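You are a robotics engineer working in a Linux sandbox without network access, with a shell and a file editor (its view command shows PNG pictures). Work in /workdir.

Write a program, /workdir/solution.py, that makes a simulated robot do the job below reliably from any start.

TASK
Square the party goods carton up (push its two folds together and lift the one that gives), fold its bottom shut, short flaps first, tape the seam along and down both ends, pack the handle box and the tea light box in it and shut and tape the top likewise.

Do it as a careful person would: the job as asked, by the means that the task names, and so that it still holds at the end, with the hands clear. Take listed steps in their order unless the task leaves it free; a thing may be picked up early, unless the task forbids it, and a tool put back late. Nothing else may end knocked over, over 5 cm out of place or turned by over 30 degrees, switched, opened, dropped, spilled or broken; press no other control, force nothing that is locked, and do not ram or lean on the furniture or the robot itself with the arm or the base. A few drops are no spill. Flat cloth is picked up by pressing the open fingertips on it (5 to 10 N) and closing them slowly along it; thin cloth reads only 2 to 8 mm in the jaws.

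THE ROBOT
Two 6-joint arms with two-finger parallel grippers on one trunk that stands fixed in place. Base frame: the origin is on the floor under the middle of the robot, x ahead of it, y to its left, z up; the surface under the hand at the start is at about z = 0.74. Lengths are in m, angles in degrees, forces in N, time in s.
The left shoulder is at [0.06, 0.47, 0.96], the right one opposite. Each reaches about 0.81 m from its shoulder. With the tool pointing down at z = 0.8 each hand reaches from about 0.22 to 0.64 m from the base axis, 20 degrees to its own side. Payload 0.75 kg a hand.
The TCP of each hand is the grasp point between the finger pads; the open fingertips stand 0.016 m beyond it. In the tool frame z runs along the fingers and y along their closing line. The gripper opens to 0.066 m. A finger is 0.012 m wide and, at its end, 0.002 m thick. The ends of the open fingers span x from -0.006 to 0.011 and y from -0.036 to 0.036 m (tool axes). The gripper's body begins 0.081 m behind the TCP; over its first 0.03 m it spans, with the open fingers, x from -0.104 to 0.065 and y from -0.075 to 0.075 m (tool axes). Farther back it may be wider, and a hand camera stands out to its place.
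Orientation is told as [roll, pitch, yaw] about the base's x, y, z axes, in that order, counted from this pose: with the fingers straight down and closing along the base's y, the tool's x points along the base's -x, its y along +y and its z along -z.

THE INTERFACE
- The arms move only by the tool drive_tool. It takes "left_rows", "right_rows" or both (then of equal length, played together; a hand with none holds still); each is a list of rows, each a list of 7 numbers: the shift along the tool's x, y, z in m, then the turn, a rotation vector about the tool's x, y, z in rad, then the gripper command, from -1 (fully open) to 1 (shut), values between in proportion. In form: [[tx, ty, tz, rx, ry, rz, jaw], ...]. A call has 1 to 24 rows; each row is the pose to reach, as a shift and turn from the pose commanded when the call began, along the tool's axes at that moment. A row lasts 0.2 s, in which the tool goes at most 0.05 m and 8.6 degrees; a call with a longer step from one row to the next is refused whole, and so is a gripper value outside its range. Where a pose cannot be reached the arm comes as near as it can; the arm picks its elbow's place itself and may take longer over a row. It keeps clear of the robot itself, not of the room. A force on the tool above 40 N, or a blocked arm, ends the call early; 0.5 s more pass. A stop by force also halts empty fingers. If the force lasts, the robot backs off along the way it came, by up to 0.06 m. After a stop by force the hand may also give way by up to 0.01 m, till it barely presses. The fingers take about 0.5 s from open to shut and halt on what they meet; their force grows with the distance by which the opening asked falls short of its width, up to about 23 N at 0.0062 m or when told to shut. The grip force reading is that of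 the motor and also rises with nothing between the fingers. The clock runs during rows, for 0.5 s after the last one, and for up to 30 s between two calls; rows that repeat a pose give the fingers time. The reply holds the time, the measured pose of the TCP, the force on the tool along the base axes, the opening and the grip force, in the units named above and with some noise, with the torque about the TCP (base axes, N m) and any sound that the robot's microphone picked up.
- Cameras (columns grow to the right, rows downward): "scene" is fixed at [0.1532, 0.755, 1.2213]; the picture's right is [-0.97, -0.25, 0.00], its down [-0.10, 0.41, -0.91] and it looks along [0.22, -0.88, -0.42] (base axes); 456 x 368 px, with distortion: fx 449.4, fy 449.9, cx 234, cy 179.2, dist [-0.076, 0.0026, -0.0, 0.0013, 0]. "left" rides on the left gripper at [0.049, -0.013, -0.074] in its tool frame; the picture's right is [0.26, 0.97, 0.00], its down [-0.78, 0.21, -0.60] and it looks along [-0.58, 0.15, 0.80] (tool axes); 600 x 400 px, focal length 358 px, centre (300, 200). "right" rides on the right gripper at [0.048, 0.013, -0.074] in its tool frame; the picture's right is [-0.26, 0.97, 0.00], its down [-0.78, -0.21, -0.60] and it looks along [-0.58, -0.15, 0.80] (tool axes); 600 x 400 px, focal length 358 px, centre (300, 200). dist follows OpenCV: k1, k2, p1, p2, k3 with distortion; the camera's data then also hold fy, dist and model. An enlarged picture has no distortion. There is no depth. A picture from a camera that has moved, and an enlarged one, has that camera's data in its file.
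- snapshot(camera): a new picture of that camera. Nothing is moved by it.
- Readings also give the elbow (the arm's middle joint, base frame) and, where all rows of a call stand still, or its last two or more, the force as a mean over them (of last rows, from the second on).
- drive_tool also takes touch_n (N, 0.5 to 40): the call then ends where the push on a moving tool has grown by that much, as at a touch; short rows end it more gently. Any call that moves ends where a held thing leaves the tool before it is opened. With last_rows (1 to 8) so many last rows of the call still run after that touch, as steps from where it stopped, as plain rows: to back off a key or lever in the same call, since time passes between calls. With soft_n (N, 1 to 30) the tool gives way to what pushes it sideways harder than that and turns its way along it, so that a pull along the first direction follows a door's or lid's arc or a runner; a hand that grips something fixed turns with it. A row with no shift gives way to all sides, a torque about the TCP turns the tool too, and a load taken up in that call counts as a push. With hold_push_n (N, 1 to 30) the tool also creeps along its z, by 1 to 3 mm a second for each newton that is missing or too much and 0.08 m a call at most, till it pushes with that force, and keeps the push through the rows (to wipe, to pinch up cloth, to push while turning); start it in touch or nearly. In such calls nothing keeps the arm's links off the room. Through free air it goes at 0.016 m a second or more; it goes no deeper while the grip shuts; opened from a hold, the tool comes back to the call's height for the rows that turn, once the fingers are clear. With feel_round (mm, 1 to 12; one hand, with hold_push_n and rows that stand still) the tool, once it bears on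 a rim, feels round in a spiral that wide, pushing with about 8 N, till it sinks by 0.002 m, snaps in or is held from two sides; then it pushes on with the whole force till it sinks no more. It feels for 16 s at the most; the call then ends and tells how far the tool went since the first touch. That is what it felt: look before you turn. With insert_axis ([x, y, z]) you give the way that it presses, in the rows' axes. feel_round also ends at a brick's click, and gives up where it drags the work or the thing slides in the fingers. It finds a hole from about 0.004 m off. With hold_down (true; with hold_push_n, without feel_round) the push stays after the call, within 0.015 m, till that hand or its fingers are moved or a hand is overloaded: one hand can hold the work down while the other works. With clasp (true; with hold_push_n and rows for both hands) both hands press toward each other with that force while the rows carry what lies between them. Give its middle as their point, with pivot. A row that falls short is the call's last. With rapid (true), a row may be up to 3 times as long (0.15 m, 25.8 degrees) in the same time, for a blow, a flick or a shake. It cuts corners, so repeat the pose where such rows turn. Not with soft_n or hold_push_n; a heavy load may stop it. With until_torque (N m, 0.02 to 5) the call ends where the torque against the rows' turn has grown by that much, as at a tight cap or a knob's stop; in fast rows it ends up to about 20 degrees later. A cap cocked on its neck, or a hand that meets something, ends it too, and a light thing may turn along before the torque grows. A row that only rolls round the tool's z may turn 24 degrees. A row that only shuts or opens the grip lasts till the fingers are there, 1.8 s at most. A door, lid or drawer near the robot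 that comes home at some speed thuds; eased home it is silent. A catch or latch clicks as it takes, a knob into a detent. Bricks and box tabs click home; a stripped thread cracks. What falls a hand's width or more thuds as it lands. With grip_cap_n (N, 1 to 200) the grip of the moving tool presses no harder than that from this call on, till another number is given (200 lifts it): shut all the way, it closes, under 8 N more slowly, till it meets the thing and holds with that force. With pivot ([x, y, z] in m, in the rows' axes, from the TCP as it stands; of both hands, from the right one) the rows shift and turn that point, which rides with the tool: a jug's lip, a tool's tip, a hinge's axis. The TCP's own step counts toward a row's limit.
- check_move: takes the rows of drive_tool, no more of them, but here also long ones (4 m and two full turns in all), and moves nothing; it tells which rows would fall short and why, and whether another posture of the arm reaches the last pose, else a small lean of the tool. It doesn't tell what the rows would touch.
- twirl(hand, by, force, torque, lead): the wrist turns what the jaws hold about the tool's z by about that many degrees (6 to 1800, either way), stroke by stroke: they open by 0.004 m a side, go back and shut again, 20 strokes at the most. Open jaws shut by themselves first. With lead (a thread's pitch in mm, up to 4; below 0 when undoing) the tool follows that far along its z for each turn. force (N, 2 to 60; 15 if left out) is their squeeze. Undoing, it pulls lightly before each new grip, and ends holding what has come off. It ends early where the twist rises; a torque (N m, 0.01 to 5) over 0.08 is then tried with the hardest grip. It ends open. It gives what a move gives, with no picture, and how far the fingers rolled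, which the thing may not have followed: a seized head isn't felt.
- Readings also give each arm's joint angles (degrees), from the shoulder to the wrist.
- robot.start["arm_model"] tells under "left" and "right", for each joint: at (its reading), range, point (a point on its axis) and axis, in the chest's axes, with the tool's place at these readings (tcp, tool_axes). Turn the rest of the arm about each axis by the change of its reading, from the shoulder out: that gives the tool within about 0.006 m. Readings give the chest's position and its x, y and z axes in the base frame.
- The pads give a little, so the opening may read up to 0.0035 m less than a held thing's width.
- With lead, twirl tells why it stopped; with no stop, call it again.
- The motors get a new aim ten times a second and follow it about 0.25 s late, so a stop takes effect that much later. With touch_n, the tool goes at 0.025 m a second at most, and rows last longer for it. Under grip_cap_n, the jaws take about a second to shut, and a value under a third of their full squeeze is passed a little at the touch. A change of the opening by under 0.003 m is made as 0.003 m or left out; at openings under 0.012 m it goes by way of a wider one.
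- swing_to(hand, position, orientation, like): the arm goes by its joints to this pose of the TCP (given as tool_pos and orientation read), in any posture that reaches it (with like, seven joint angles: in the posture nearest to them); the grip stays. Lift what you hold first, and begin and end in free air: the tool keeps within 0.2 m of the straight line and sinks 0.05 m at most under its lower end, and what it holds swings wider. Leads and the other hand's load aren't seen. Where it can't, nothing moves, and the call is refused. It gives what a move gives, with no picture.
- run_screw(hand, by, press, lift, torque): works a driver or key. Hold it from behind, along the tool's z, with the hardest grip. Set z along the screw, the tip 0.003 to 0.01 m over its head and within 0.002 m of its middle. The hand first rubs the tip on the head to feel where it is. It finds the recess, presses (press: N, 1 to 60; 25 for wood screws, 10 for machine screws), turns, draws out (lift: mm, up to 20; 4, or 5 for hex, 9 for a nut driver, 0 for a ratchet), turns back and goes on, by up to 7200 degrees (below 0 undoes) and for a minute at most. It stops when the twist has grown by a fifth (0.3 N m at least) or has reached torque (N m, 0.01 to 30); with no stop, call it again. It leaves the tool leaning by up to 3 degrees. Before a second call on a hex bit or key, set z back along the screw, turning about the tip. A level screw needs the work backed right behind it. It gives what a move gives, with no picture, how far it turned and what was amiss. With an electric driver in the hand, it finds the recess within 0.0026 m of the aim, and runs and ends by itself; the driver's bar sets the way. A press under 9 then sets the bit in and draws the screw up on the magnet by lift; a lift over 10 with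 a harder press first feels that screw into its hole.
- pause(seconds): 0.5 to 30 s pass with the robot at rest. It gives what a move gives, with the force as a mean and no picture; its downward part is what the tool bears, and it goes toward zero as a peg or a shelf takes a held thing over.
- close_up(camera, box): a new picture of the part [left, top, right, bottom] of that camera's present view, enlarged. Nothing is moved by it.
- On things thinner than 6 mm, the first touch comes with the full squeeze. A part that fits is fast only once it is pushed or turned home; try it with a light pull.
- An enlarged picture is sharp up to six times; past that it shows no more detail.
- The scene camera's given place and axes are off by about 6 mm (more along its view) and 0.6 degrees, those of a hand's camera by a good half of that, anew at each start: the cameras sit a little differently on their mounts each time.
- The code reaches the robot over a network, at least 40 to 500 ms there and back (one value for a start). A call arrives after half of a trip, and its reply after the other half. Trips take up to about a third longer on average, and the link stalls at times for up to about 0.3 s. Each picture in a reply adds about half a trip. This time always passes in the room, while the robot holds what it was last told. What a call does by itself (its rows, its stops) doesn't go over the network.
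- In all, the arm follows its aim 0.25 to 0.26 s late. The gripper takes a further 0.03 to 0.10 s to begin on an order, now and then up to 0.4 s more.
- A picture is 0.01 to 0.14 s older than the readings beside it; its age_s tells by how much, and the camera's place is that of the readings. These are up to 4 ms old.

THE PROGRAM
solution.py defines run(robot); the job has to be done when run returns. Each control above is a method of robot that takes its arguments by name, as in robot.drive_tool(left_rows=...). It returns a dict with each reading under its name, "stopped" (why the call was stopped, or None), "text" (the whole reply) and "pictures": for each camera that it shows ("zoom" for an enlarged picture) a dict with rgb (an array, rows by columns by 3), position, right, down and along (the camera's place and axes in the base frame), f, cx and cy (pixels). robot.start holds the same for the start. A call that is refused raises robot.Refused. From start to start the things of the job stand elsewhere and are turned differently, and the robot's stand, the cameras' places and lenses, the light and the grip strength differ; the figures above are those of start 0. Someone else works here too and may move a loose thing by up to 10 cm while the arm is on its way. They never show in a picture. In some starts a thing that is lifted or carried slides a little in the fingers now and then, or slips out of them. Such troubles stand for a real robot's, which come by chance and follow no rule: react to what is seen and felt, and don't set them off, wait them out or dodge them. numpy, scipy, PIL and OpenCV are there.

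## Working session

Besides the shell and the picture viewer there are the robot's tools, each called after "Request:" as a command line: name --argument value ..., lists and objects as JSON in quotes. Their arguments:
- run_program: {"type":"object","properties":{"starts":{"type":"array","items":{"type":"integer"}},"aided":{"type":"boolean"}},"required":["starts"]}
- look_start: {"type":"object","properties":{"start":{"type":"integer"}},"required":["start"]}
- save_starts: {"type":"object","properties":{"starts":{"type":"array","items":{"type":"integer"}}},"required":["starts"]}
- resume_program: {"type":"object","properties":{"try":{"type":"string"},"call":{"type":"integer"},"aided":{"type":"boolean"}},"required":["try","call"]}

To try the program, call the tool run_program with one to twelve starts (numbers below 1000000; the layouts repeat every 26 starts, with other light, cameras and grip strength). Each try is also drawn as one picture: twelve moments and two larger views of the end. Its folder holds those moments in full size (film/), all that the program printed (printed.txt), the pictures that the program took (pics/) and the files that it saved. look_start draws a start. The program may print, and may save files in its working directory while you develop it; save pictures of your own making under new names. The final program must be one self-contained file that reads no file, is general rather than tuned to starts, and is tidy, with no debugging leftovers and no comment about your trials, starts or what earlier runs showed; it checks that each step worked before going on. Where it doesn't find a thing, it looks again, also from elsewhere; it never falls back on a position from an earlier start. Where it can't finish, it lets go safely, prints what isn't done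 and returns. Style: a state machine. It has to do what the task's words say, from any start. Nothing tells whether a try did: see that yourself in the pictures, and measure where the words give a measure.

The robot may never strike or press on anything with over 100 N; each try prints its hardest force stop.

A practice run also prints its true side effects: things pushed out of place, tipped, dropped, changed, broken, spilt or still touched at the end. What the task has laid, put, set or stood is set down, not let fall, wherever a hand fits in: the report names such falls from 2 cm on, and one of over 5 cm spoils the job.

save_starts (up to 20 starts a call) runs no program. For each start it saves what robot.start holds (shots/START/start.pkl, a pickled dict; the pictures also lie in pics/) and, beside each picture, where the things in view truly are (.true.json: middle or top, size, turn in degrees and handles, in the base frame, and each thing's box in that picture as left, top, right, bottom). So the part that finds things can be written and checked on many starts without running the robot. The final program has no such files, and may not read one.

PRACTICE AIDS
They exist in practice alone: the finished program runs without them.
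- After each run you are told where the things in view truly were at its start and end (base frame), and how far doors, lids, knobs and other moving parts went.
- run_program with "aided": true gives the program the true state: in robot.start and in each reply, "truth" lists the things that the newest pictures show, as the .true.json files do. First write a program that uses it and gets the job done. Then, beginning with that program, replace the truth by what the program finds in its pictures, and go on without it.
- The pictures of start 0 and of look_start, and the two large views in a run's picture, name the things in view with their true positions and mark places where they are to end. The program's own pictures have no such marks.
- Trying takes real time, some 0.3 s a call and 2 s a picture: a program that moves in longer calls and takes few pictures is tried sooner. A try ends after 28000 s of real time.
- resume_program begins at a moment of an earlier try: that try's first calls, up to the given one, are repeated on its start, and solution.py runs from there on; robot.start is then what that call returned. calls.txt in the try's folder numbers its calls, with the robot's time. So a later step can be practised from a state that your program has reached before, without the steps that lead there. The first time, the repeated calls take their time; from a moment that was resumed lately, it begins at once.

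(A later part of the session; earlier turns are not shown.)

```bash
cd /workdir && cat src/f_job.py
```

```text
# ---------------------------------------------------------------------------- the job

WORK = {"bottom": Place(0.395, -0.045, 90), "top": Place(0.365, -0.045, 90)}
TAPING = {"bottom": Place(0.365, -0.125, 167), "top": Place(0.39, -0.11, 167)}
TURNED_OVER = Place(0.365, -0.125, 177)
GUN_AREA, BLANK_AREA, BOX_AREA = vec(0.47, -0.61, TABLE), vec(0.40, -0.22, TABLE), vec(0.45, 0.14, TABLE)
LOOKS = ((0, 0.56, vec(0, 0, 0)), (25, 0.6, vec(-0.02, 0.05, 0)), (-25, 0.52, vec(0.04, -0.05, 0)))
OPENINGS = (0.020, 0.0165, 0.0235)
STEPS = ("square the carton up", "fold the bottom shut", "tape the bottom", "pack the handle box",
         "pack the tea light box", "fold the top shut", "tape the top", "put the tape gun back")
MOST_VISITS, MOST_TROUBLES, MOST_PASSES = 14, 12, 4


class Job:
    """The state machine. Each state returns the name of the next one, or None at the end."""

    def __init__(self, robot):
        self.arms = Arms(robot)
        self.eyes = Eyes(self.arms)
        self.work = CartonWork(self.arms)
        self.box_work = BoxWork(self.arms, self.eyes)
        self.gun_work = GunWork(self.arms, self.eyes)
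        self.taping = None
        self.end = "bottom"
        self.carton = self.gun = self.gun_home = self.blank_goal = None
        self.boxes, self.parked = {}, set()
        self.done, self.visits, self.bends = set(), Counter(), Counter()
        self.rips = {end: Counter() for end in RIM}
        self.state = self.failed = "survey"

    def run(self):
        while self.state:
            self.step()
        missing = [step for step in STEPS if step not in self.done]
        print("Not done: " + "; ".join(missing) if missing else "The carton is packed, shut and taped.")

    def step(self):
        state = self.state
        self.visits[self.end, state] += 1
        if self.visited(state) > (MOST_TROUBLES if state == "recover" else MOST_VISITS):
            self.state = "give_up"
            return
        try:
            self.state = getattr(self, state)()
        except Trouble as trouble:
            print(f"{state}: {trouble}")
            self.failed = self.failed if state == "recover" else state
            self.state = None if state == "give_up" else "recover"

    def visited(self, state):
        return self.visits[self.end, state]

    def to_pack(self):
        return [name for name in BOX_SIZES if "pack the " + name not in self.done]

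    # ------------------------------------------------------------------------ looking

    def see(self, target, find, hands=HANDS, azimuth=100):
        """Turns the hands' cameras on target and calls find; where that fails, looks from elsewhere."""
        for turn, distance, shift in LOOKS:
            self.arms.swing(**{hand: viewpoint(hand, target + shift, azimuth + turn, distance) for hand in hands})
            try:
                return find()
            except Unseen as unseen:
                last = unseen
        raise last

    def see_gun(self):
        self.gun = self.see(self.gun.point(-0.03, z=TABLE) if self.gun else GUN_AREA, self.eyes.gun, ("right",), -125)
        return self.gun

    def see_box(self, name):
        self.boxes.update(self.see(self.boxes[name].point(z=TABLE),
                                   lambda: self.eyes.boxes([name], ("left", "scene")), ("left",)))
        return self.boxes[name]

    def see_lying(self):
        target = self.carton.point(-0.05, z=TABLE + 0.04) if self.carton else BLANK_AREA
        self.carton, opening = self.see(target, lambda: self.eyes.lying(flat=not self.visited("square_up")))
        return opening

    def see_standing(self, *stages, hands=HANDS):
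        seen = self.see(self.carton.point(z=RIM[self.end] - 0.06),
                        lambda: self.eyes.standing(self.carton, self.end, stages, hands + ("scene",)), hands)
        self.carton = seen.place
        return seen

    # ------------------------------------------------------------------------ making ready

    def survey(self):
        self.gun_home = self.see_gun()
        self.blank_goal = Place(0.39, max(-0.09, self.gun.y + 0.503), 90)
        return "make_room"

    def make_room(self):
        """Moves each box that lies in the way, or where it cannot be taken for packing, to the left."""
        self.boxes = self.see(BOX_AREA, lambda: self.eyes.boxes(BOX_SIZES))
        for name in sorted(self.boxes, key=lambda name: self.boxes[name].x):
            room = self.outline(name)[:, 1].min() - self.blank_goal.y
            least, doubt = (0.235, 0) if name in self.parked else (0.26, DOUBT)
            if room < least or not packing_grasp(name, self.boxes[name], doubt):
                self.park(name)
                return "make_room"
        return "place_blank"

    def outline(self, name):
        return self.boxes[name].corners(*BOX_SIZES[name][:2])

    def park(self, name):
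        place, others = self.boxes[name], [self.outline(other) for other in self.to_pack() if other != name]
        slots = [Place(x, self.blank_goal.y + y, 0) for y in (0.305, 0.345, 0.385)
                 for x in (0.365, 0.55, 0.34, 0.58, 0.61, 0.46)]
        slots = [slot._replace(yaw=turn) for slot in slots for turn in (0, 180) if packing_grasp(name, slot, DOUBT)
                 and all(gap_between(slot.corners(*BOX_SIZES[name][:2]), other) > 0.03 for other in others)]
        for doubt, grasp in itertools.product((DOUBT, 0), ANY_GRASP):
            level = grasp._replace(roll=0, skew=0)
            if can_grasp(name, place, grasp, doubt):
                for slot in (slot for slot in slots if can_grasp(name, slot, level)):
                    print("park", name, place, grasp, slot)
                    self.box_work.pick(name, place, grasp)
                    self.box_work.put(slot, level)
                    self.boxes[name] = slot
                    self.parked.add(name)
                    return
        raise Trouble(f"the {name} cannot be moved out of the way")

    def place_blank(self):
        """Slides the flat carton to where both hands reach its folds."""
        goal = self.blank_goal
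        if self.see_lying() > 45:
            return "stand_up"
        if self.carton.distance(goal) < 0.02 and abs(self.carton.yaw - goal.yaw) < 7:
            return "square_up"
        if self.work.drag(self.carton, goal, {"left": 0.07, "right": -0.2}):
            self.carton = goal
            return "place_blank"
        nearer = Place(min(self.carton.x, goal.x), goal.y, self.carton.yaw)
        if self.work.drag(self.carton, nearer, {"right": BLANK_MIDDLE}):
            self.carton = nearer
            return "place_blank"
        raise Trouble("the flat carton is out of reach")

    # ------------------------------------------------------------------------ shaping the carton

    def square_up(self):
        self.work.raise_fold(self.carton, OPENINGS[(self.visited("square_up") - 1) % len(OPENINGS)])
        return "stand_up"

    def stand_up(self):
        """Rolls the opened carton off its side, so that it stands with its bottom up."""
        opening = self.see_lying()
        if opening < 45:
            return "place_blank"
        self.done.add("square the carton up")
        middle = Place(*self.carton.point(-HALF_WIDTH * cosd(opening))[:2], self.carton.yaw)
        self.work.roll(middle, WORK["bottom"], STAND_UP)
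        self.carton = WORK["bottom"]
        return "check_standing"

    def check_standing(self):
        stands = self.see(self.carton.point(z=TABLE + 0.1), lambda: self.eyes.stands(self.carton))
        return "break_short_flaps" if stands else "stand_up"

    def break_creases(self, flaps, goal):
        """Bends a pair of flaps in and notes whether they were felt to give."""
        fresh = not self.bends[self.end, flaps.wall] and self.visits[self.end, "missed"] < 2
        self.visits[self.end, "missed"] += fresh
        gave = self.work.break_creases(flaps, self.carton, goal, RIM[self.end], fresh)
        self.visits[self.end, "missed"] = 0
        self.bends[self.end, flaps.wall] += 2 if gave else 1
        self.carton = goal

    def broken(self, flaps, angle):
        """Whether flaps that are seen to lean in by angle are past their first resistance."""
        return self.bends[self.end, flaps.wall] >= (2 if angle > 10 else 4)

    def break_short_flaps(self):
        """Gets the carton square, to where both hands work on it, and its short flaps past their first resistance."""
        seen = self.see_standing(UPRIGHT, *[BROKEN] * (self.visited("break_short_flaps") > 1))
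        if self.broken(SHORT_FLAPS, seen.short_flaps[1]):
            return "crease_short_flaps"
        self.break_creases(SHORT_FLAPS, WORK[self.end])
        return "break_short_flaps"

    def crease_short_flaps(self):
        self.work.crease_short_flaps(self.carton, RIM[self.end])
        self.bends[self.end, "down"] += 1
        return "check_short_flaps"

    def check_short_flaps(self):
        """The short flaps have to be seen to stay down, or to have been felt twice against their walls."""
        self.carton, down = self.see(self.carton.point(z=RIM[self.end] - 0.06),
                                     lambda: self.eyes.short_flaps(self.carton, self.end))
        return "turn_for_taping" if self.bends[self.end, "down"] >= (1 if down else 2) else "crease_short_flaps"

    def steer_to(self, goal, seen, within):
        """Takes the carton to goal, by a long flap while these stand up; tells whether it was there already."""
        if seen.place.distance(goal) < within and abs(seen.place.yaw - goal.yaw) < 400 * within:
            return True
        if self.bends[self.end, LONG_FLAPS.wall]:
            self.work.roll(seen.place, goal, CARRY_LEVEL[self.end])
        else:
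            self.work.steer(seen.place, goal, RIM[self.end])
        self.carton = goal
        return False

    def turn_for_taping(self):
        """Turns the seam's line toward the robot and takes the long flaps past their first resistance."""
        seen = self.see_standing(CREASED, *[AJAR, SPRUNG] * (self.bends[self.end, LONG_FLAPS.wall] > 0),
                                 *[CLOSED] * bool(self.rips[self.end]))
        if not self.steer_to(TAPING[self.end], seen, 0.04 if self.rips[self.end] else 0.025):
            return "turn_for_taping"
        if self.broken(LONG_FLAPS, min(seen.long_flaps)):
            return "fold_long_flaps"
        self.break_creases(LONG_FLAPS, TAPING[self.end])
        return "turn_for_taping"

    def fold_long_flaps(self):
        self.work.shut_long_flaps(self.carton, RIM[self.end])
        self.see_standing(CLOSED, SPRUNG, hands=("right",))
        if not self.eyes.seam_closed(self.carton, self.end):
            raise Trouble("a long flap has escaped the hand")
        self.done.add(f"fold the {self.end} shut")
        return "take_gun"

    # ------------------------------------------------------------------------ taping

    def take_gun(self):
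        """The gun's home is where it was found, or where someone else has since moved it."""
        self.gun = self.gun_work.take(self.see_gun())
        if self.taping is None or ("put the tape gun back" in self.done and self.gun.distance(self.gun_home) > 0.05):
            self.gun_home = self.gun
        self.done.discard("put the tape gun back")
        self.taping = Taping(self.arms, self.eyes, self.carton, self.end, self.rips[self.end])
        self.gun_work.carry_out()
        return "tape_far_end"

    def tape_far_end(self):
        """Tapes up the far wall and on to the seam, till the tape holds the flaps for the left hand."""
        taping = self.taping
        taping.line_up()
        taping.wall("far", taping.up_far_wall)
        taping.over_far_edge()
        if not taping.rips["top"]:
            raise Trouble("the tape has not stuck on the seam")
        return "tape_seam"

    def tape_seam(self):
        self.work.lift_left()
        self.work.watch_from_left(self.carton, TOP[self.end])
        self.taping.watch(self.eyes.roller_on_top)
        self.taping.roll_to(0.025, self.eyes.roller_on_top)
        self.work.steady(self.carton, TOP[self.end])
        self.taping.roll_to(0.085)
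        return "tape_near_end"

    def tape_near_end(self):
        self.taping.off_near_edge()
        self.taping.wall("near", self.taping.up_near_wall)
        self.taping.cut()
        self.work.lift_left()
        return "return_gun"

    def return_gun(self):
        self.gun_work.carry_back()
        self.gun_work.put_back(self.gun_home, self.taping.roller)
        self.gun = self.gun_home
        return "check_gun_home"

    def check_gun_home(self):
        gun = self.see_gun()
        if gun.distance(self.gun_home) < 0.04 and abs(gun.yaw - self.gun_home.yaw) < 22:
            self.done.add("put the tape gun back")
        elif self.visited("check_gun_home") < MOST_PASSES + self.visited("check_tape"):
            self.gun_work.slide(gun, self.gun_home)
            return "check_gun_home"
        return "check_tape"

    def check_tape(self):
        """The flaps have to lie flat, the seam has to look taped, and the tape must have been heard on both walls."""
        rips, flat = self.rips[self.end], min(self.see_standing(CLOSED, SPRUNG).long_flaps) > 70
        print("rips", dict(rips))
        if min(rips["far"], rips["near"]) >= 2:
            self.work.watch_from_left(self.carton, TOP[self.end])
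            with contextlib.suppress(Unseen):
                if self.eyes.bare_seam(self.carton, self.end) < 0.008:
                    self.done.add(f"tape the {self.end}")
                    flat = True
        if not flat:
            self.done.discard(f"fold the {self.end} shut")
        if f"tape the {self.end}" not in self.done and self.visited("check_tape") < MOST_PASSES:
            return "turn_for_taping"
        return "turn_over" if flat and self.end == "bottom" else None

    # ------------------------------------------------------------------------ packing

    def turn_over(self):
        self.work.roll(self.see_standing(CLOSED, SPRUNG).place, TURNED_OVER, TURN_OVER)
        self.carton, self.end = TURNED_OVER, "top"
        return "turn_back"

    def turn_back(self):
        return "pack" if self.steer_to(WORK["top"], self.see_standing(UPRIGHT), 0.015) else "turn_back"

    def pack(self):
        name = self.to_pack()[0]
        carton, place = self.see_standing(UPRIGHT).place, self.see_box(name)
        grasp = packing_grasp(name, place, DOUBT) or packing_grasp(name, place)
        if not grasp:
            self.park(name)
            return "pack"
        self.box_work.pick(name, place, grasp)
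        self.box_work.pack(carton, PACKING_LEAN if len(self.to_pack()) == 2 else -PACKING_LEAN)
        return "check_packed"

    def check_packed(self):
        name = self.to_pack()[0]
        self.box_work.look_into(self.carton)
        if self.eyes.packed(name, self.carton):
            self.done.add("pack the " + name)
        return "pack" if self.to_pack() else "break_short_flaps"

    # ------------------------------------------------------------------------ when something goes wrong

    def free_hands(self):
        """Sets down what the hands hold, but for a gun that is already over the carton, and lifts them clear."""
        self.box_work.set_down()
        if self.failed == "take_gun":
            self.gun_work.lay_down()
        if self.failed not in GUN_STATES or not holds_gun(self.arms):
            self.arms.retreat(("right",) if self.failed == "take_gun" else HANDS)
        elif self.failed != "return_gun":
            self.taping.withdraw()
            self.arms.retreat(("left",))

    def recover(self):
        """Frees the hands and names the state that takes the failed one up again."""
        self.free_hands()
        if self.failed in GUN_STATES:
            return "return_gun" if holds_gun(self.arms) else "check_gun_home"
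        return RESUMING.get(self.failed, self.failed)

    def give_up(self):
        self.free_hands()
        if self.failed in GUN_STATES and holds_gun(self.arms):
            self.return_gun()
        self.arms.retreat()
        return None


GUN_STATES = ("tape_far_end", "tape_seam", "tape_near_end", "return_gun")
RESUMING = {"square_up": "place_blank", "stand_up": "check_standing", "crease_short_flaps": "check_short_flaps",
            "fold_long_flaps": "turn_for_taping", "pack": "check_packed"}


def run(robot):
    Job(robot).run()
```

```bash
cd /workdir && cat src/d_boxes.py; cat src/z_dev.py
```

```text
# ---------------------------------------------------------------------------- handling the boxes

Grasp = namedtuple("Grasp", "flip pitch roll skew offset")
PACKING_PITCH, PACKING_LEAN, DOUBT = 18, 22, 0.012
ANY_GRASP = sorted((Grasp(*choice) for choice in itertools.product(
    (0, 180), range(-40, 51, 10), range(-20, 21, 10), range(-20, 21, 10), (0, 0.02, -0.02, 0.04, -0.04))),
    key=lambda grasp: abs(grasp.pitch - 10) + 3 * abs(grasp.roll) + 4 * abs(grasp.skew) + 700 * abs(grasp.offset))
PACKING_GRASPS = [Grasp(flip, PACKING_PITCH, 0, 0, 0) for flip in (0, 180)]


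def grasp_pose(name, place, grasp, rise=0.0, jaw=OPEN):
    """The hand at a box or over it; a hand that is pitched far stands back, so that its camera sees the box."""
    frame = rot_z(place.yaw + grasp.flip + grasp.skew) @ rot_x(grasp.roll)
    point = place.point(grasp.offset, 0, TABLE + BOX_SIZES[name][2] - 0.01)
    back = max(0.0, rise - 0.03) * sind(max(0, grasp.pitch - 5))
    return Pose(point + frame @ vec(-back, 0, rise), frame @ rot_y(-grasp.pitch) @ TOOL_DOWN, jaw)


def clear_of_robot(pose):
    """Whether the gripper's body stays off the plate that the robot stands on."""
    body = pose.p + np.array(list(itertools.product((-0.104, 0.065), (-0.075, 0.075), (-0.081, -0.111)))) @ pose.R.T
    return not np.any((body[:, 0] < 0.18) & (body[:, 2] < 0.84))


def can_grasp(name, place, grasp, doubt=0.0):
    """Whether the left hand can take the box, even if it lies by doubt off its place and is turned a little."""
    if BOX_SIZES[name][1] / cosd(grasp.skew) + 0.012 * abs(sind(grasp.skew)) > 0.058:
        return False
    offsets = [(0, 0, 0)] + [doubt * vec(*heading(angle)[:2], turn) for angle in range(0, 360, 90)
                             for turn in (-300, 300) if doubt]
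    paths = ([grasp_pose(name, Place(*(vec(*place) + offset)), grasp, rise) for rise in (0.1, 0)] for offset in offsets)
    return all(within_reach("left", *path) and clear_of_robot(path[-1]) for path in paths)


def packing_grasp(name, place, doubt=0.0):
    return next((grasp for grasp in PACKING_GRASPS if can_grasp(name, place, grasp, doubt)), None)


def gap_between(outline, other):
    """The clear distance between two rectangles, below zero where they overlap."""
    gaps = []
    for one, two in ((outline, other), (other, outline)):
        for corner, neighbour in zip(one, np.roll(one, 1, axis=0)):
            gaps.append(((two - corner) @ unit(corner - neighbour)).min())
    return max(gaps)


class BoxWork:
    """The moves that the left hand makes with the boxes."""

    def __init__(self, arms, eyes):
        self.arms, self.eyes = arms, eyes
        self.name = self.taken_from = self.height = None

    def pick(self, name, place, grasp):
        """Takes a box, looking again on the way down, and notes the height that the hand reads at the grip."""
        arms = self.arms
        arms.swing(left=grasp_pose(name, place, grasp, 0.12))
        for rise in (0.12, 0.04):
            for _ in range(3):
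                arms.move(left=grasp_pose(name, place, grasp, rise))
                trim = arms.settle(left=grasp_pose(name, place, grasp, rise))["left"]
                before, place = place, self.eyes.box_below(name, place)
                if posture("left", grasp_pose(name, place, grasp)) is None:
                    raise Trouble(f"the {name} has moved out of reach")
                if before.distance(place) < 0.015:
                    break
        for rise in (0.03, 0):
            arms.move(left=shifted(grasp_pose(name, place, grasp, rise), trim), step=0.012)
            if rise:
                trim = np.minimum(arms.settle(left=grasp_pose(name, place, grasp, rise))["left"], (1, 1, 0.012))
        if arms.pose("left").p[2] > grasp_pose(name, place, grasp).p[2] + 0.012:
            raise Trouble(f"a finger has landed on the {name}")
        arms.grip("left", SHUT, hold=5, grip_cap_n=14)
        self.name, self.taken_from, self.height = name, (place, grasp), arms.pose("left").p[2]
        arms.move(left=shifted(grasp_pose(name, place, grasp, 0.1, SHUT), trim), step=0.02)
        self.check_grip()

    def holds(self):
        return self.name is not None and 0.03 < self.arms.width("left") < BOX_SIZES[self.name][1] + 0.006

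    def check_grip(self):
        if not self.holds():
            raise Dropped(f"the {self.name} is not in the hand")

    def release(self, jaw=OPEN):
        self.arms.grip("left", jaw)
        self.name = None

    def put(self, place, grasp):
        """Sets the held box down on the table."""
        arms, name = self.arms, self.name
        arms.swing(left=grasp_pose(name, place, grasp, 0.1, SHUT), step=0.025, turn=6)
        arms.move(left=grasp_pose(name, place, grasp, 0.025, SHUT), step=0.02)
        self.check_grip()
        arms.move(left=shifted(arms.command["left"], (self.height - 0.005 - arms.pose("left").p[2]) * UP), step=0.008)
        self.release()
        arms.move(left=grasp_pose(name, place, grasp, 0.12), step=0.025)

    def set_down(self):
        """Puts a box that is still in the hand back where it was taken."""
        if self.holds():
            place, grasp = self.taken_from
            hand = self.arms.pose("left", SHUT)
            if hand.p[1] < place.y - 0.05:
                hand = shifted(hand, max(0, RIM_UPRIGHT + FLAP + 0.06 - hand.p[2]) * UP)
                self.arms.move(left=[hand, shifted(hand, vec(0, place.y - hand.p[1], 0))], step=0.02)
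            self.put(place, grasp)
        self.name = None

    def pack(self, carton, lean):
        """Lowers the held box into the carton and sets it down with the hand at lean, which takes it to one side.

        The gripper's body is nearly as wide as the carton, so its ends pass the flaps' edges one after the other.
        """
        arms, width = self.arms, BOX_SIZES[self.name][1]
        brim, floor = RIM_UPRIGHT + FLAP, self.height + 2 * BOARD + width / 2 * abs(sind(lean))
        ajar = jaw_for(min(width + 0.012, 0.066))

        def at(z, lean=PACKING_LEAN, across=0.0, jaw=SHUT):
            for more in range(10):
                axes = rot_z(carton.yaw + 180) @ rot_x(lean) @ rot_y(-PACKING_PITCH - more) @ TOOL_DOWN
                pose = Pose(vec(*(carton.point(0.018, across) + 0.09 * axes[:, 2])[:2], z), axes, jaw)
                if stretch("left", pose) < 0.59:
                    break
            return pose

        def lower(*path):
            arms.move(left=[shifted(pose, trim) for pose in path], step=0.012)
            lag = arms.pose("left").p[2] - path[-1].p[2]
            print("pack lag", round(lag, 4))
            if lag > 0.025:
                raise Trouble("the hand does not get into the carton")
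            trim[2] -= np.clip(lag, -0.008, 0.008)

        over = at(brim + 0.06, across=0.018)
        arms.swing(left=shifted(over, 0.29 * heading(carton.yaw)), step=0.025, turn=6)
        arms.move(left=over, step=0.025)
        trim = arms.settle(left=over)["left"]
        self.check_grip()
        lower(at(brim, across=0.018), at(brim - 0.025, across=-0.018))
        lower(at(brim - 0.068, across=-0.018))
        lower(at(brim - 0.072, across=0.018), at(brim - 0.118, across=0.018))
        lower(at(brim - 0.12), at(brim - 0.12, lean), at(floor + 0.025, lean))
        arms.move(left=shifted(arms.command["left"], (floor - 0.008 - arms.pose("left").p[2]) * UP), step=0.008)
        print("pack", self.name, arms.pose("left").p[2] - floor, carton.local(arms.pose("left").p))
        if arms.pose("left").p[2] > floor + 0.016:
            raise Trouble(f"the {self.name} does not come down on the carton's floor")
        self.release(ajar)
        arms.move(left=[shifted(at(brim - 0.11, side, jaw=ajar), trim) for side in (lean, PACKING_LEAN)]
                  + [at(brim + 0.06, jaw=OPEN)], step=0.02)

    def look_into(self, carton):
        sight, camera = unit(vec(-0.47, 0.12, 0.88)), vec(0.049, -0.013, -0.074)
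        axes = leaning(carton.yaw, 32, 180)
        self.arms.swing(left=Pose(carton.point(z=TABLE) - axes @ (0.4 * sight + camera), axes, OPEN))


# ---------------------------------------------------------------------------- DEV ONLY
import pickle, os, traceback
np.set_printoptions(precision=4, suppress=True, linewidth=170)
SEEN = dict(truth={}, fresh=[], pictures={}, fits=[])
mm = lambda v: "(" + " ".join("%.0f" % (x * 1e3) for x in v) + ")"
show = lambda p: "(%.0f %.0f %.1f)" % (p[0] * 1e3, p[1] * 1e3, p[2])


def off(p, t, period=360):
    return "" if t is None else "err(%.0f %.0f %.1f)" % ((p[0] - t[0]) * 1e3, (p[1] - t[1]) * 1e3, wrap(p[2] - t[2], period))


def true_middle():
    t = SEEN["truth"]
    if "carton" not in SEEN["fresh"] or "carton back wall" not in SEEN["fresh"]:
        return Place(*t["carton inside top"]["centre"][:2], t["carton inside top"]["yaw"]) if "carton inside top" in SEEN["fresh"] else None
    c = (vec(*t["carton"]["centre"]) + vec(*t["carton back wall"]["centre"])) / 2
    return Place(c[0], c[1], t["carton"]["yaw"])


def true_roller(hand):
    g = SEEN["truth"]["blue tape gun"]
    h = vec(*g["handles"][0]); d = unit(vec(*g["centre"]) - h)
    y = -unit(hand.R[:, 1] - d * (hand.R[:, 1] @ d)); a = math.degrees(math.atan2(0.017, 0.0935))
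    return h + 0.235 * (d * cosd(a) - y * sind(a)) - 0.0335 * (y * cosd(a) + d * sind(a))


def describe(kind, result, args, arms):
    t = {k: v for k, v in SEEN["truth"].items() if k in SEEN["fresh"]}
    flaps = " ".join("".join(w[0] for w in k.split()[1:]) + "=%.0f" % v["now"] for k, v in sorted(t.items()) if "now" in v and "carton" in k and abs(v["now"]) > 1.5 and ("wall" not in k or "left" in k))
    thing = lambda n, add=0: (*t[n]["centre"][:2], t[n]["yaw"] + add) if n in t else None
    if kind.startswith("gun"):
        g = t.get("blue tape gun")
        return show(result) + off(result, g and (*Place(*g["handles"][0][:2], g["yaw"]).point(0.13, 0.0265)[:2], g["yaw"]))
    if kind == "boxes": return " ".join(n[0] + show(p) + off(p, thing(n), 180) for n, p in result.items())
    if kind == "box_below": return args[0][0] + show(result) + off(result, thing(args[0]), 180)
    if kind == "lying": return show(result[0]) + off(result[0], thing("carton", 180)) + " open %.0f " % result[1] + flaps
    if kind == "standing": return show(result.place) + off(result.place, true_middle(), 180) + " skew %.0f short %s long %s | " % (result.skew, result.short_flaps.round(), result.long_flaps.round()) + flaps
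    if kind == "short_flaps": return show(result[0]) + off(result[0], true_middle(), 180) + " %s | " % result[1] + flaps
    if kind == "roller":
        c, r = args[0], result; tc = true_middle(); hand = arms.pose("right")
        text = show(c) + off(c, tc, 180) + " at " + mm(c.local(r)) + " hand " + mm((r - hand.p) @ hand.R)
        if tc and "blue tape gun" in t: text += " err " + mm(c.local(r) - tc._replace(yaw=c.yaw + wrap(tc.yaw - c.yaw, 180)).local(true_roller(hand)))
        return text
    if kind in ("roller_on_top", "roller_ahead"):
        tc = true_middle()
        return mm(result) + (" true " + mm(tc._replace(yaw=args[0].yaw + wrap(tc.yaw - args[0].yaw, 180)).local(true_roller(arms.pose("right")))[:2]) if tc and "blue tape gun" in t else "")
    return str(result)


def logged(kind):
    plain_method = getattr(Eyes, kind)
    def method(self, *args, **options):
        SEEN.update(fresh=[], pictures={}, fits=[]); mounts = copy.deepcopy(self.mounts); text = "UNSEEN"
        try:
            result = plain_method(self, *args, **options)
            try: text = describe(kind, result, args, self.arms)
            except Exception as e: text = repr(e)
            return result
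        finally:
            print("   [%d] %s %s sup %s" % (self.arms.count, kind, text, " ".join(SEEN["fits"])))
            pickle.dump(dict(kind=kind, call=self.arms.count, pictures=SEEN["pictures"], truth=SEEN["truth"], fresh=SEEN["fresh"], mounts=mounts, astride=self.astride,
                             hands={h: tuple(self.arms.pose(h, self.arms.width(h))) for h in HANDS}, args=[plain(a) for a in args], options=options),
                        open("look_%03d_%s.pkl" % (self.arms.count, kind), "wb"))
    setattr(Eyes, kind, method)
for kind in [k for k in vars(Eyes) if not k.startswith("_") and k not in ("look", "hand_view", "locate", "shut", "fit_lying", "fit_standing")]: logged(kind)
_fit = fit
def fit(model, views, start, slack, **options):
    found = _fit(model, views, start, slack, **options)
    if slack[0] > 1e-5: SEEN["fits"].append("%.2f" % found.support)
    return found


_call = Arms.call
Arms.count = 0
def _counted(self, tool, **arguments):
    self.count += 1
    reply = _call(self, tool, **arguments)
    if tool == "snapshot":
        SEEN["pictures"][arguments["camera"]] = reply["pictures"][arguments["camera"]]
        for thing in reply.get("truth") or []:
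            name = thing["name"].replace("party goods ", "")
            SEEN["truth"][name] = thing; SEEN["fresh"].append(name)
    return reply
Arms.call = _counted
def spy(arms, camera=None):
    if not (camera or DEV.get("spy")): return ""
    t = {x["name"].replace("party goods ", ""): x for x in arms.call("snapshot", camera=camera or DEV["spy"]).get("truth") or []}
    if "carton" not in t or "carton back wall" not in t: return str([(k, v["now"]) for k, v in t.items() if "wall" in k])
    c = (vec(*t["carton"]["centre"]) + vec(*t["carton back wall"]["centre"])) / 2
    return "C %s %s %s lw %s" % (np.round(c * 1e3).astype(int), t["carton"]["yaw"], t["carton"].get("tilt"), [t.get("carton " + k, {}).get("now") for k in ("left wall", "left bottom flap", "right bottom flap", "left top flap")])
_drive = Arms.drive
def _traced(self, rows, options):
    try:
        _drive(self, rows, options)
    finally:
        where = [f for f in traceback.extract_stack() if f.filename.endswith("solution.py") and f.name not in ("run", "drive", "move", "_traced", "both", "swing", "settle", "grip", "go", "_go", "press")][-1]
        f = lambda v, k=1: "(" + " ".join("%.0f" % (x * k) for x in v) + ")"
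        heard = " ".join(line[6:] for line in self.readings["text"].splitlines() if line.startswith("heard"))
        with open("trace.txt", "a") as out:
            print("[%d] %s:%d" % (self.count, where.name, where.lineno), *["%s %s d%s F%s w%.0f" % (h[0], f(self.tip(h), 1e3), f(self.tip(h) - rows[h][-1].p - rows[h][-1].R @ TIP, 1e3), f(self.readings[h + "_wrist_force"]), self.width(h) * 1e3) for h in rows], self.readings["stopped"] or "", heard, spy(self), file=out)
Arms.drive = _traced
_plain_go = Taping.go
def _go(self, along, z, lean):
    torque = _plain_go(self, along, z, lean); arms = self.arms; hand = arms.pose("right"); carton = self.carton
    heard = " ".join(line[6:] for line in arms.readings["text"].splitlines() if line.startswith("heard")); true = ""
    if DEV.get("roller"):
        SEEN["fresh"] = []; arms.call("snapshot", camera="right"); arms.call("snapshot", camera=DEV["roller"])
        if true_middle(): SEEN["middle"] = true_middle()._replace(yaw=carton.yaw + wrap(true_middle().yaw - carton.yaw, 180))
        carton = SEEN.get("middle", carton)
        g = SEEN["truth"]["blue tape gun"]; d = carton.local(vec(*g["handles"][0])) - carton.local(true_roller(hand))
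        true = "true" + "*" * ("middle" in SEEN) + mm(carton.local(true_roller(hand) - TOP[self.end] * UP)) + " lean %.0f" % math.degrees(math.atan2(d[0], d[2])) + " C" + show(carton) + " F" + mm(arms.force("right") @ rot_z(carton.yaw) / 1e3)
    print("[%d]" % arms.count, mm((along, z, lean / 1e3)), "side %.0f" % (self.trim[1] * 1e3), "read", mm(self.read()), "est", mm(self.where()), true, "T%.2f" % torque, "w%.1f" % (arms.width("right") * 1e3), heard, file=open("tape.txt", "a"))
    return torque
Taping.go = _go


def plain(v):
    if isinstance(v, (Place, Pose, Grasp)): return ("@", type(v).__name__, tuple(v))
    if isinstance(v, Taping): return ("#", data(v))
    if type(v) is dict: return {k: plain(x) for k, x in v.items()}
    if type(v) is tuple: return tuple(plain(x) for x in v)
    return v


def unplain(v, job=None):
    if isinstance(v, tuple) and v and isinstance(v[0], str) and v[0] == "@": return globals()[v[1]](*v[2])
    if isinstance(v, tuple) and v and isinstance(v[0], str) and v[0] == "#":
        t = Taping(job.arms, job.eyes, None, None, None); vars(t).update(unplain(v[1])); return t
    if type(v) is dict: return {k: unplain(x, job) for k, x in v.items()}
    if type(v) is tuple: return tuple(unplain(x, job) for x in v)
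    return v


def data(o):
    return {k: plain(v) for k, v in vars(o).items() if k not in ("robot", "readings", "arms", "eyes", "work", "box_work", "gun_work")}


_init = Trouble.__init__
def _where(self, *args):
    _init(self, *args)
    if not isinstance(self, Unseen): print("   !!", args, [(f.name, f.lineno) for f in traceback.extract_stack() if f.filename.endswith("solution.py") and not f.name.startswith("_") and f.name not in ("run", "step", "move", "both")])
Trouble.__init__ = _where
_print = print
def print(*args, **options):
    """Everything goes to log.txt; the reply gets only states and troubles."""
    if "file" in options: return _print(*args, **options)
    with open("log.txt", "a") as out: _print(*args, file=out)
    if DEV.get("loud") or not str(args[0]).startswith((" ", "==", "span", "flap", "gave", "park", "pack lag")): _print(*args)


def run(robot):
    job = Job(robot)
    parts = dict(job=job, arms=job.arms, eyes=job.eyes, gun=job.gun_work, box=job.box_work)
    if DEV.get("resume"):
        import glob
        saved = pickle.load(open(glob.glob("/workdir/runs/%s*/at_%03d_*.pkl" % DEV["resume"])[0], "rb"))
        for k, o in parts.items(): vars(o).update(unplain(saved.get(k, {}), job))
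        vars(job).pop("creasings", None); job.state = DEV.get("state", saved["state"]); vars(job).pop("to_pack", None); job.done |= set(DEV.get("done", ()))
        if job.taping: job.rips[job.taping.end] = job.taping.rips
        for k in ("short", "long"):
            for e in RIM:
                if job.bends[e, k]: job.bends[e, dict(short=SHORT_FLAPS, long=LONG_FLAPS)[k].wall] = 4
        job.arms.call("pause", seconds=0.5)
    if DEV.get("exp"):
        return experiment(job)
    count = troubles = 0
    while job.state and count < DEV.get("states", 150):
        count += 1
        print("== [%d] %s %s t=%.0f" % (job.arms.count, job.end, job.state, job.arms.readings["time_s"]))
        pickle.dump(dict(state=job.state, **{k: data(o) for k, o in parts.items()}), open("at_%03d_%s.pkl" % (job.arms.count, job.state), "wb"))
        if job.state == DEV.get("until") and count > 1: break
        if job.state == "recover":
            for h in HANDS: print("  ", h, job.arms.pose(h).p, job.arms.readings[h + "_joint angles"], job.arms.readings[h + "_wrist_force"], job.arms.width(h))
            troubles += 1
            if troubles > DEV.get("troubles", 2): break
        job.step()
    print("END", job.end, job.state, [step for step in STEPS if step not in job.done])
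```

```bash
cd /workdir && grep -n "drag" runs/134_start{54,55,56,58,63}/trace.txt | cut -c1-220 | head -70; echo; tail -30 runs/134_start56/log.txt | cut -c1-220
```

```text
runs/134_start54/trace.txt:46:[71] drag:970 r (408 -319 869) d(-2 -1 -2) F(-0 -0 2) w0   
runs/134_start54/trace.txt:47:[72] drag:971 r (410 -317 764) d(0 -0 -2) F(2 0 3) w0   
runs/134_start54/trace.txt:48:[73] drag:974 r (407 -319 753) d(3 0 10) F(-7 -3 37) w0   
runs/134_start54/trace.txt:49:[74] drag:975 r (408 -317 754) d(39 -133 12) F(2 2 2) w0 stopped in row 4 (right hand): the force on the tool passed its limit at 44 N (the readings are from after the stop); the commanded p
runs/134_start54/trace.txt:56:[86] drag:970 r (412 -316 869) d(0 2 -2) F(1 0 4) w0   
runs/134_start54/trace.txt:57:[87] drag:971 r (410 -318 765) d(-2 0 -1) F(-1 -1 2) w0   
runs/134_start54/trace.txt:58:[88] drag:974 r (408 -319 753) d(2 2 10) F(-5 -3 32) w0   
runs/134_start54/trace.txt:59:[89] drag:975 r (385 -196 754) d(16 -12 12) F(-3 -12 25) w0   
runs/134_start54/trace.txt:60:[90] drag:976 r (366 -185 756) d(-7 -6 -15) F(3 3 -6) w0   
runs/134_start54/trace.txt:61:[91] drag:977 r (367 -185 855) d(-6 -6 -16) F(1 1 -6) w0   
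runs/134_start54/trace.txt:63:[96] drag:970 l (337 -32 862) d(-4 5 -9) F(-7 12 -0) w0 r (398 -300 869) d(-1 -0 -2) F(-1 1 3) w0   
runs/134_start54/trace.txt:64:[97] drag:971 l (339 -35 763) d(-2 2 -3) F(0 -2 3) w0 r (399 -300 765) d(-1 -0 -1) F(1 1 3) w0   
runs/134_start54/trace.txt:65:[98] drag:974 l (338 -32 750) d(1 -3 16) F(-3 4 24) w0 r (396 -302 753) d(2 0 9) F(-10 -6 31) w0   
runs/134_start54/trace.txt:66:[99] drag:975 l (347 -22 751) d(1 -13 16) F(4 -11 17) w0 r (366 -296 754) d(21 -7 9) F(12 -2 19) w0   
runs/134_start54/trace.txt:67:[100] drag:976 l (344 -12 751) d(-6 4 -20) F(7 -15 -3) w0 r (345 -290 762) d(-5 -3 -9) F(4 2 -6) w0   
runs/134_start54/trace.txt:68:[101] drag:977 l (347 -11 847) d(-3 5 -24) F(-1 1 -4) w0 r (344 -291 861) d(-6 -4 -10) F(0 1 -4) w0   
runs/134_start55/trace.txt:56:[81] drag:970 r (456 -317 865) d(-6 -1 -6) F(-6 -3 2) w0   
runs/134_start55/trace.txt:57:[82] drag:971 r (460 -316 764) d(-2 -0 -2) F(1 0 3) w0   
runs/134_start55/trace.txt:58:[83] drag:974 r (457 -318 753) d(2 1 11) F(-9 -4 27) w0   
runs/134_start55/trace.txt:59:[84] drag:975 r (346 -175 753) d(18 -6 10) F(2 -7 22) w0   
runs/134_start55/trace.txt:60:[85] drag:976 r (328 -169 758) d(-4 -5 -13) F(4 4 -6) w0   
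runs/134_start55/trace.txt:61:[86] drag:977 r (328 -170 855) d(-4 -6 -16) F(1 1 -6) w0   
runs/134_start55/trace.txt:63:[91] drag:970 l (372 -13 862) d(-2 5 -9) F(-8 12 -0) w14 r (310 -280 871) d(-1 -0 -0) F(0 -1 4) w0   
runs/134_start55/trace.txt:64:[92] drag:971 l (373 -14 762) d(-1 3 -4) F(1 -2 3) w0 r (310 -280 766) d(-1 -1 -0) F(2 -0 3) w0   
runs/134_start55/trace.txt:65:[93] drag:974 l (372 -12 749) d(2 -1 14) F(-8 12 23) w0 r (308 -282 753) d(1 1 7) F(-6 -6 30) w0   
runs/134_start55/trace.txt:66:[94] drag:975 l (372 -12 751) d(26 1 16) F(-6 10 2) w0 r (311 -283 753) d(-34 10 8) F(3 3 -0) w0 stopped in row 4 (right hand): the force on the tool passed its limit at 42 N (the readings a
runs/134_start55/trace.txt:73:[106] drag:970 l (373 -15 861) d(-2 4 -10) F(-8 10 -0) w11 r (314 -283 870) d(-1 -1 -1) F(1 0 4) w0   
runs/134_start55/trace.txt:74:[107] drag:971 l (374 -17 762) d(-0 2 -4) F(2 -2 3) w0 r (315 -283 766) d(0 -1 -0) F(1 -0 4) w0   
runs/134_start55/trace.txt:75:[108] drag:974 l (373 -14 749) d(3 -2 14) F(-7 12 22) w0 r (312 -285 753) d(2 -0 7) F(-7 -6 32) w0   
runs/134_start55/trace.txt:76:[109] drag:975 l (374 -15 754) d(28 -1 18) F(-8 11 3) w0 r (314 -286 752) d(-31 7 7) F(5 4 0) w0 stopped in row 4 (right hand): the force on the tool passed its limit at 42 N (the readings a
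runs/134_start55/trace.txt:83:[121] drag:970 l (374 -15 862) d(-2 5 -9) F(-4 8 0) w14 r (316 -285 871) d(-1 -1 -0) F(-0 0 3) w0   
runs/134_start55/trace.txt:84:[122] drag:971 l (375 -17 762) d(-0 4 -4) F(1 -2 3) w0 r (317 -285 765) d(-0 -1 -1) F(2 0 4) w0   
runs/134_start55/trace.txt:85:[123] drag:974 l (374 -14 749) d(3 -1 14) F(-8 14 22) w0 r (315 -287 753) d(2 0 7) F(-6 -6 35) w0   
runs/134_start55/trace.txt:86:[124] drag:975 l (373 -15 753) d(27 -2 18) F(-7 11 2) w0 r (317 -287 753) d(-29 6 8) F(4 2 -1) w0 stopped in row 4 (right hand): the force on the tool passed its limit at 42 N (the readings 
runs/134_start55/trace.txt:93:[136] drag:970 l (374 -17 862) d(-2 3 -9) F(-4 7 0) w10 r (319 -287 869) d(-1 -2 -2) F(1 -1 2) w0   
runs/134_start55/trace.txt:94:[137] drag:971 l (375 -18 762) d(-1 2 -4) F(1 -2 3) w0 r (320 -286 766) d(-0 -2 -0) F(2 -0 3) w0   
runs/134_start55/trace.txt:95:[138] drag:974 l (374 -16 749) d(2 -2 14) F(-3 4 22) w0 r (317 -288 753) d(2 -1 7) F(-6 -6 33) w0   
runs/134_start55/trace.txt:96:[139] drag:975 l (372 -16 753) d(26 -3 18) F(-8 11 1) w0 r (320 -289 753) d(-26 4 7) F(3 1 -0) w0 stopped in row 4 (right hand): the force on the tool passed its limit at 40 N (the readings 
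runs/134_start55/trace.txt:103:[151] drag:970 l (374 -17 862) d(-1 4 -9) F(-9 13 -1) w10 r (321 -288 870) d(-1 -2 -1) F(0 0 4) w0   
runs/134_start55/trace.txt:104:[152] drag:971 l (375 -18 762) d(-1 4 -4) F(1 -2 4) w0 r (322 -287 766) d(-1 -1 0) F(2 0 2) w0   
runs/134_start55/trace.txt:105:[153] drag:974 l (374 -15 749) d(2 -1 14) F(-7 10 22) w0 r (320 -289 753) d(2 0 7) F(-6 -5 31) w0   
runs/134_start55/trace.txt:106:[154] drag:975 l (373 -16 753) d(27 -3 18) F(-9 13 2) w0 r (322 -289 753) d(-23 4 8) F(4 1 -1) w0 stopped in row 4 (right hand): the force on the tool passed its limit at 40 N (the readings
runs/134_start55/trace.txt:113:[166] drag:970 l (373 -19 862) d(-2 3 -9) F(-0 1 2) w10 r (325 -288 870) d(-1 -0 -1) F(1 -0 4) w0   
runs/134_start55/trace.txt:114:[167] drag:971 l (374 -20 761) d(-2 2 -5) F(0 -0 3) w0 r (324 -289 766) d(-1 -1 0) F(1 0 2) w0   
runs/134_start55/trace.txt:115:[168] drag:974 l (373 -17 749) d(2 -2 14) F(-2 3 22) w0 r (322 -290 753) d(1 -0 7) F(-6 -6 30) w0   
runs/134_start55/trace.txt:116:[169] drag:975 l (371 -17 753) d(25 -4 18) F(-8 12 2) w0 r (325 -291 753) d(-20 2 8) F(4 1 0) w0 stopped in row 4 (right hand): the force on the tool passed its limit at 40 N (the readings 
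runs/134_start56/trace.txt:38:[56] drag:970 l (450 -35 861) d(1 2 -10) F(-6 7 1) w0 r (346 -285 876) d(5 -0 5) F(2 0 4) w0   
runs/134_start56/trace.txt:39:[57] drag:971 l (455 -32 764) d(6 5 -2) F(1 -2 2) w0 r (346 -284 773) d(5 0 7) F(2 -0 3) w0   
runs/134_start56/trace.txt:40:[58] drag:974 l (454 -29 749) d(17 -7 38) F(2 -2 1) w0 r (343 -285 754) d(6 2 9) F(0 -0 5) w0 stopped in row 6 (left hand): the force on the tool passed its limit at 40 N (the readings are f
runs/134_start56/trace.txt:47:[70] drag:970 l (448 -29 860) d(-1 8 -11) F(-8 10 0) w14 r (344 -283 870) d(1 2 -1) F(1 1 4) w0   
runs/134_start56/trace.txt:48:[71] drag:971 l (450 -32 761) d(1 5 -5) F(-2 2 3) w0 r (341 -285 766) d(-1 -0 -0) F(2 1 4) w0   
runs/134_start56/trace.txt:49:[72] drag:974 l (449 -32 748) d(13 -11 38) F(-0 -0 2) w0 r (340 -287 754) d(2 1 9) F(-1 -1 8) w0 stopped in row 6 (left hand): the force on the tool passed its limit at 40 N (the readings ar
runs/134_start56/trace.txt:56:[84] drag:970 l (443 -37 862) d(-3 6 -9) F(-8 10 -0) w10 r (336 -291 868) d(-2 -1 -3) F(1 0 3) w0   
runs/134_start56/trace.txt:57:[85] drag:971 l (445 -37 760) d(-2 6 -6) F(-2 2 4) w0 r (336 -290 766) d(-2 -0 0) F(0 1 3) w0   
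runs/134_start56/trace.txt:58:[86] drag:974 l (448 -37 748) d(13 -10 38) F(-9 13 32) w0 r (334 -291 753) d(0 2 7) F(-11 -6 38) w0   
runs/134_start56/trace.txt:59:[87] drag:975 l (448 -36 752) d(107 -47 32) F(-7 10 3) w0 r (336 -290 754) d(-9 -12 9) F(1 -0 -0) w0 stopped in row 3 (right hand): the force on the tool passed its limit at 47 N (the readin
runs/134_start56/trace.txt:66:[99] drag:970 l (448 -31 859) d(-5 4 -12) F(-6 8 0) w10 r (345 -283 871) d(1 -0 0) F(0 0 3) w0   
runs/134_start56/trace.txt:67:[100] drag:971 l (449 -31 761) d(-4 4 -5) F(1 -2 3) w0 r (342 -283 765) d(-1 -0 -1) F(2 0 3) w0   
runs/134_start56/trace.txt:68:[101] drag:974 l (450 -30 749) d(10 -10 39) F(3 -4 -2) w4 r (340 -285 755) d(1 0 9) F(2 0 1) w0 stopped in row 6 (left hand): the force on the tool passed its limit at 40 N (the readings are
runs/134_start56/trace.txt:76:[114] drag:970 l (440 -29 861) d(-6 4 -10) F(-10 14 0) w0 r (344 -285 871) d(-0 -1 0) F(2 0 4) w0   
runs/134_start56/trace.txt:77:[115] drag:971 l (445 -30 760) d(-1 3 -6) F(-2 4 3) w0 r (345 -283 763) d(1 1 -3) F(1 1 3) w0   
runs/134_start56/trace.txt:78:[116] drag:974 l (445 -29 748) d(5 -3 16) F(-0 1 20) w0 r (344 -285 753) d(4 1 8) F(-6 -5 35) w0   
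runs/134_start56/trace.txt:79:[117] drag:975 l (445 -29 752) d(99 -31 17) F(-10 12 2) w0 r (344 -286 754) d(-1 -7 9) F(-3 -3 0) w0 stopped in row 3 (right hand): the force on the tool passed its limit at 42 N (the readin
runs/134_start56/trace.txt:86:[129] drag:970 l (444 -31 860) d(-2 3 -11) F(-7 8 0) w0 r (344 -286 871) d(-2 -1 -0) F(1 0 4) w0   
runs/134_start56/trace.txt:87:[130] drag:971 l (446 -32 763) d(-0 1 -3) F(1 -1 2) w0 r (343 -286 762) d(-3 -2 -4) F(1 1 3) w0   
runs/134_start56/trace.txt:88:[131] drag:974 l (445 -30 748) d(5 -3 17) F(0 1 21) w0 r (342 -287 753) d(1 0 8) F(-10 -5 36) w0   
runs/134_start56/trace.txt:89:[132] drag:975 l (446 -30 752) d(101 -33 17) F(-9 12 2) w0 r (343 -287 754) d(-2 -9 9) F(-1 -1 2) w0 stopped in row 3 (right hand): the force on the tool passed its limit at 42 N (the readin
runs/134_start56/trace.txt:96:[144] drag:970 l (446 -30 861) d(-1 3 -10) F(-10 13 1) w0 r (348 -284 871) d(1 1 -0) F(2 1 4) w0   
runs/134_start56/trace.txt:97:[145] drag:971 l (448 -32 758) d(0 1 -8) F(1 -1 2) w0 r (345 -285 766) d(-2 -0 -0) F(0 1 3) w0   
runs/134_start56/trace.txt:98:[146] drag:974 l (447 -30 748) d(6 -3 17) F(-4 6 19) w0 r (344 -286 753) d(1 1 8) F(-8 -5 35) w0   

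== [535] top turn_back t=863
   [539] standing (366 -32 96.7) skew 2 short [ 2. 12.] long [0. 4.] | lw=88 sup 0.83
flap 0.0025
== [547] top turn_back t=880
   [551] standing (369 -36 96.7) skew 2 short [ 2. 14.] long [-0.  5.] | lw=88 sup 0.86
flap 0.0025
== [558] top turn_back t=897
   [562] standing (367 -34 96.4) skew 2 short [ 2. 14.] long [-0.  5.] | lw=88 sup 0.84
flap 0.0025
== [570] top turn_back t=915
   [574] standing (368 -34 96.7) skew 2 short [ 2. 13.] long [-0.  5.] | lw=88 sup 0.84
flap 0.0025
== [581] top turn_back t=932
   [585] standing (369 -33 96.9) skew 2 short [ 2. 13.] long [1. 4.] | lw=88 sup 0.84
flap 0.0025
== [593] top turn_back t=950
   [597] standing (368 -34 96.8) skew 2 short [ 2. 13.] long [-0.  4.] | lw=88 sup 0.82
flap 0.0025
== [604] top turn_back t=966
   [608] standing (369 -33 97.1) skew 2 short [ 1. 13.] long [0. 4.] | lw=88 sup 0.82
flap 0.0025
== [616] top turn_back t=984
   [620] standing (365 -32 96.5) skew 2 short [ 3. 13.] long [0. 4.] | lw=88 sup 0.82
flap 0.0025
== [628] top turn_back t=1002
   [632] standing (367 -36 96.4) skew 2 short [ 2. 13.] long [-0.  4.] | lw=88 sup 0.84
flap 0.0025
== [642] top turn_back t=1022
== [642] top give_up t=1022
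END top None ['pack the handle box', 'pack the tea light box', 'fold the top shut', 'tape the top', 'put the tape gun back']
```

```bash
cd /workdir && grep -n "gun\|!!\|==" runs/134_start63/log.txt | cut -c1-200 | sed -n 1,140p | grep -n "gun\|!!\|recover" | cut -c1-220
```

```text
2:2:   [3] gun (445 -535 9.8)err(7 1 -0.2) sup 0.69
7:18:   !! ('stopped in row 6 (left hand): the force on the tool passed its limit at 40 N (the readings are from after the stop)',) [('place_blank', 1877), ('drag', 974), ('drive', 315)]
8:20:== [71] bottom recover t=112
22:61:== [231] bottom take_gun t=390
23:62:   [234] gun (459 -526 8.1) sup 0.70
24:63:   [238] gun_below (452 -536 6.5)err(13 -1 -3.5) sup 0.94 0.96
28:109:== [330] bottom return_gun t=546
29:110:== [338] bottom check_gun_home t=574
30:111:   [341] gun (381 -545 4.4)err(-46 -15 -5.6) sup 0.75
31:112:   [345] gun_below UNSEEN sup 0.46 0.49
32:113:check_gun_home: the tape gun is not seen
33:114:== [345] bottom recover t=587
34:117:== [352] bottom check_gun_home t=604
35:118:   [355] gun (438 -518 5.5) sup 0.89
43:153:== [448] top recover t=785
55:197:== [585] top take_gun t=1032
56:198:   [588] gun (375 -547 4.4) sup 0.55
57:199:   [591] gun_below (378 -546 7.2)err(-50 -17 -2.8) sup 0.51 0.49
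59:213:   !! ('the roller is not found over the seam',) [('tape_far_end', 1984), ('line_up', 1598)]
60:215:== [614] top recover t=1096
61:218:== [621] top return_gun t=1114
62:219:== [629] top check_gun_home t=1138
63:220:   [632] gun (404 -541 4.1) sup 0.60
67:230:== [656] top take_gun t=1183
68:231:   [659] gun (374 -550 0.7) sup 0.56
69:232:   [662] gun_below UNSEEN sup 0.30 0.45
70:233:take_gun: the tape gun is not seen
71:234:== [662] top recover t=1198
72:237:== [668] top take_gun t=1214
73:238:   [671] gun (376 -552 0.9) sup 0.58
74:239:   [675] gun_below UNSEEN sup 0.43 0.43
75:240:take_gun: the tape gun is not seen
76:241:== [675] top recover t=1227
77:244:== [681] top take_gun t=1243
78:245:   [684] gun (376 -554 0.6) sup 0.57
79:246:   [687] gun_below UNSEEN sup 0.48 0.45
80:247:take_gun: the tape gun is not seen
81:248:== [687] top recover t=1256
```

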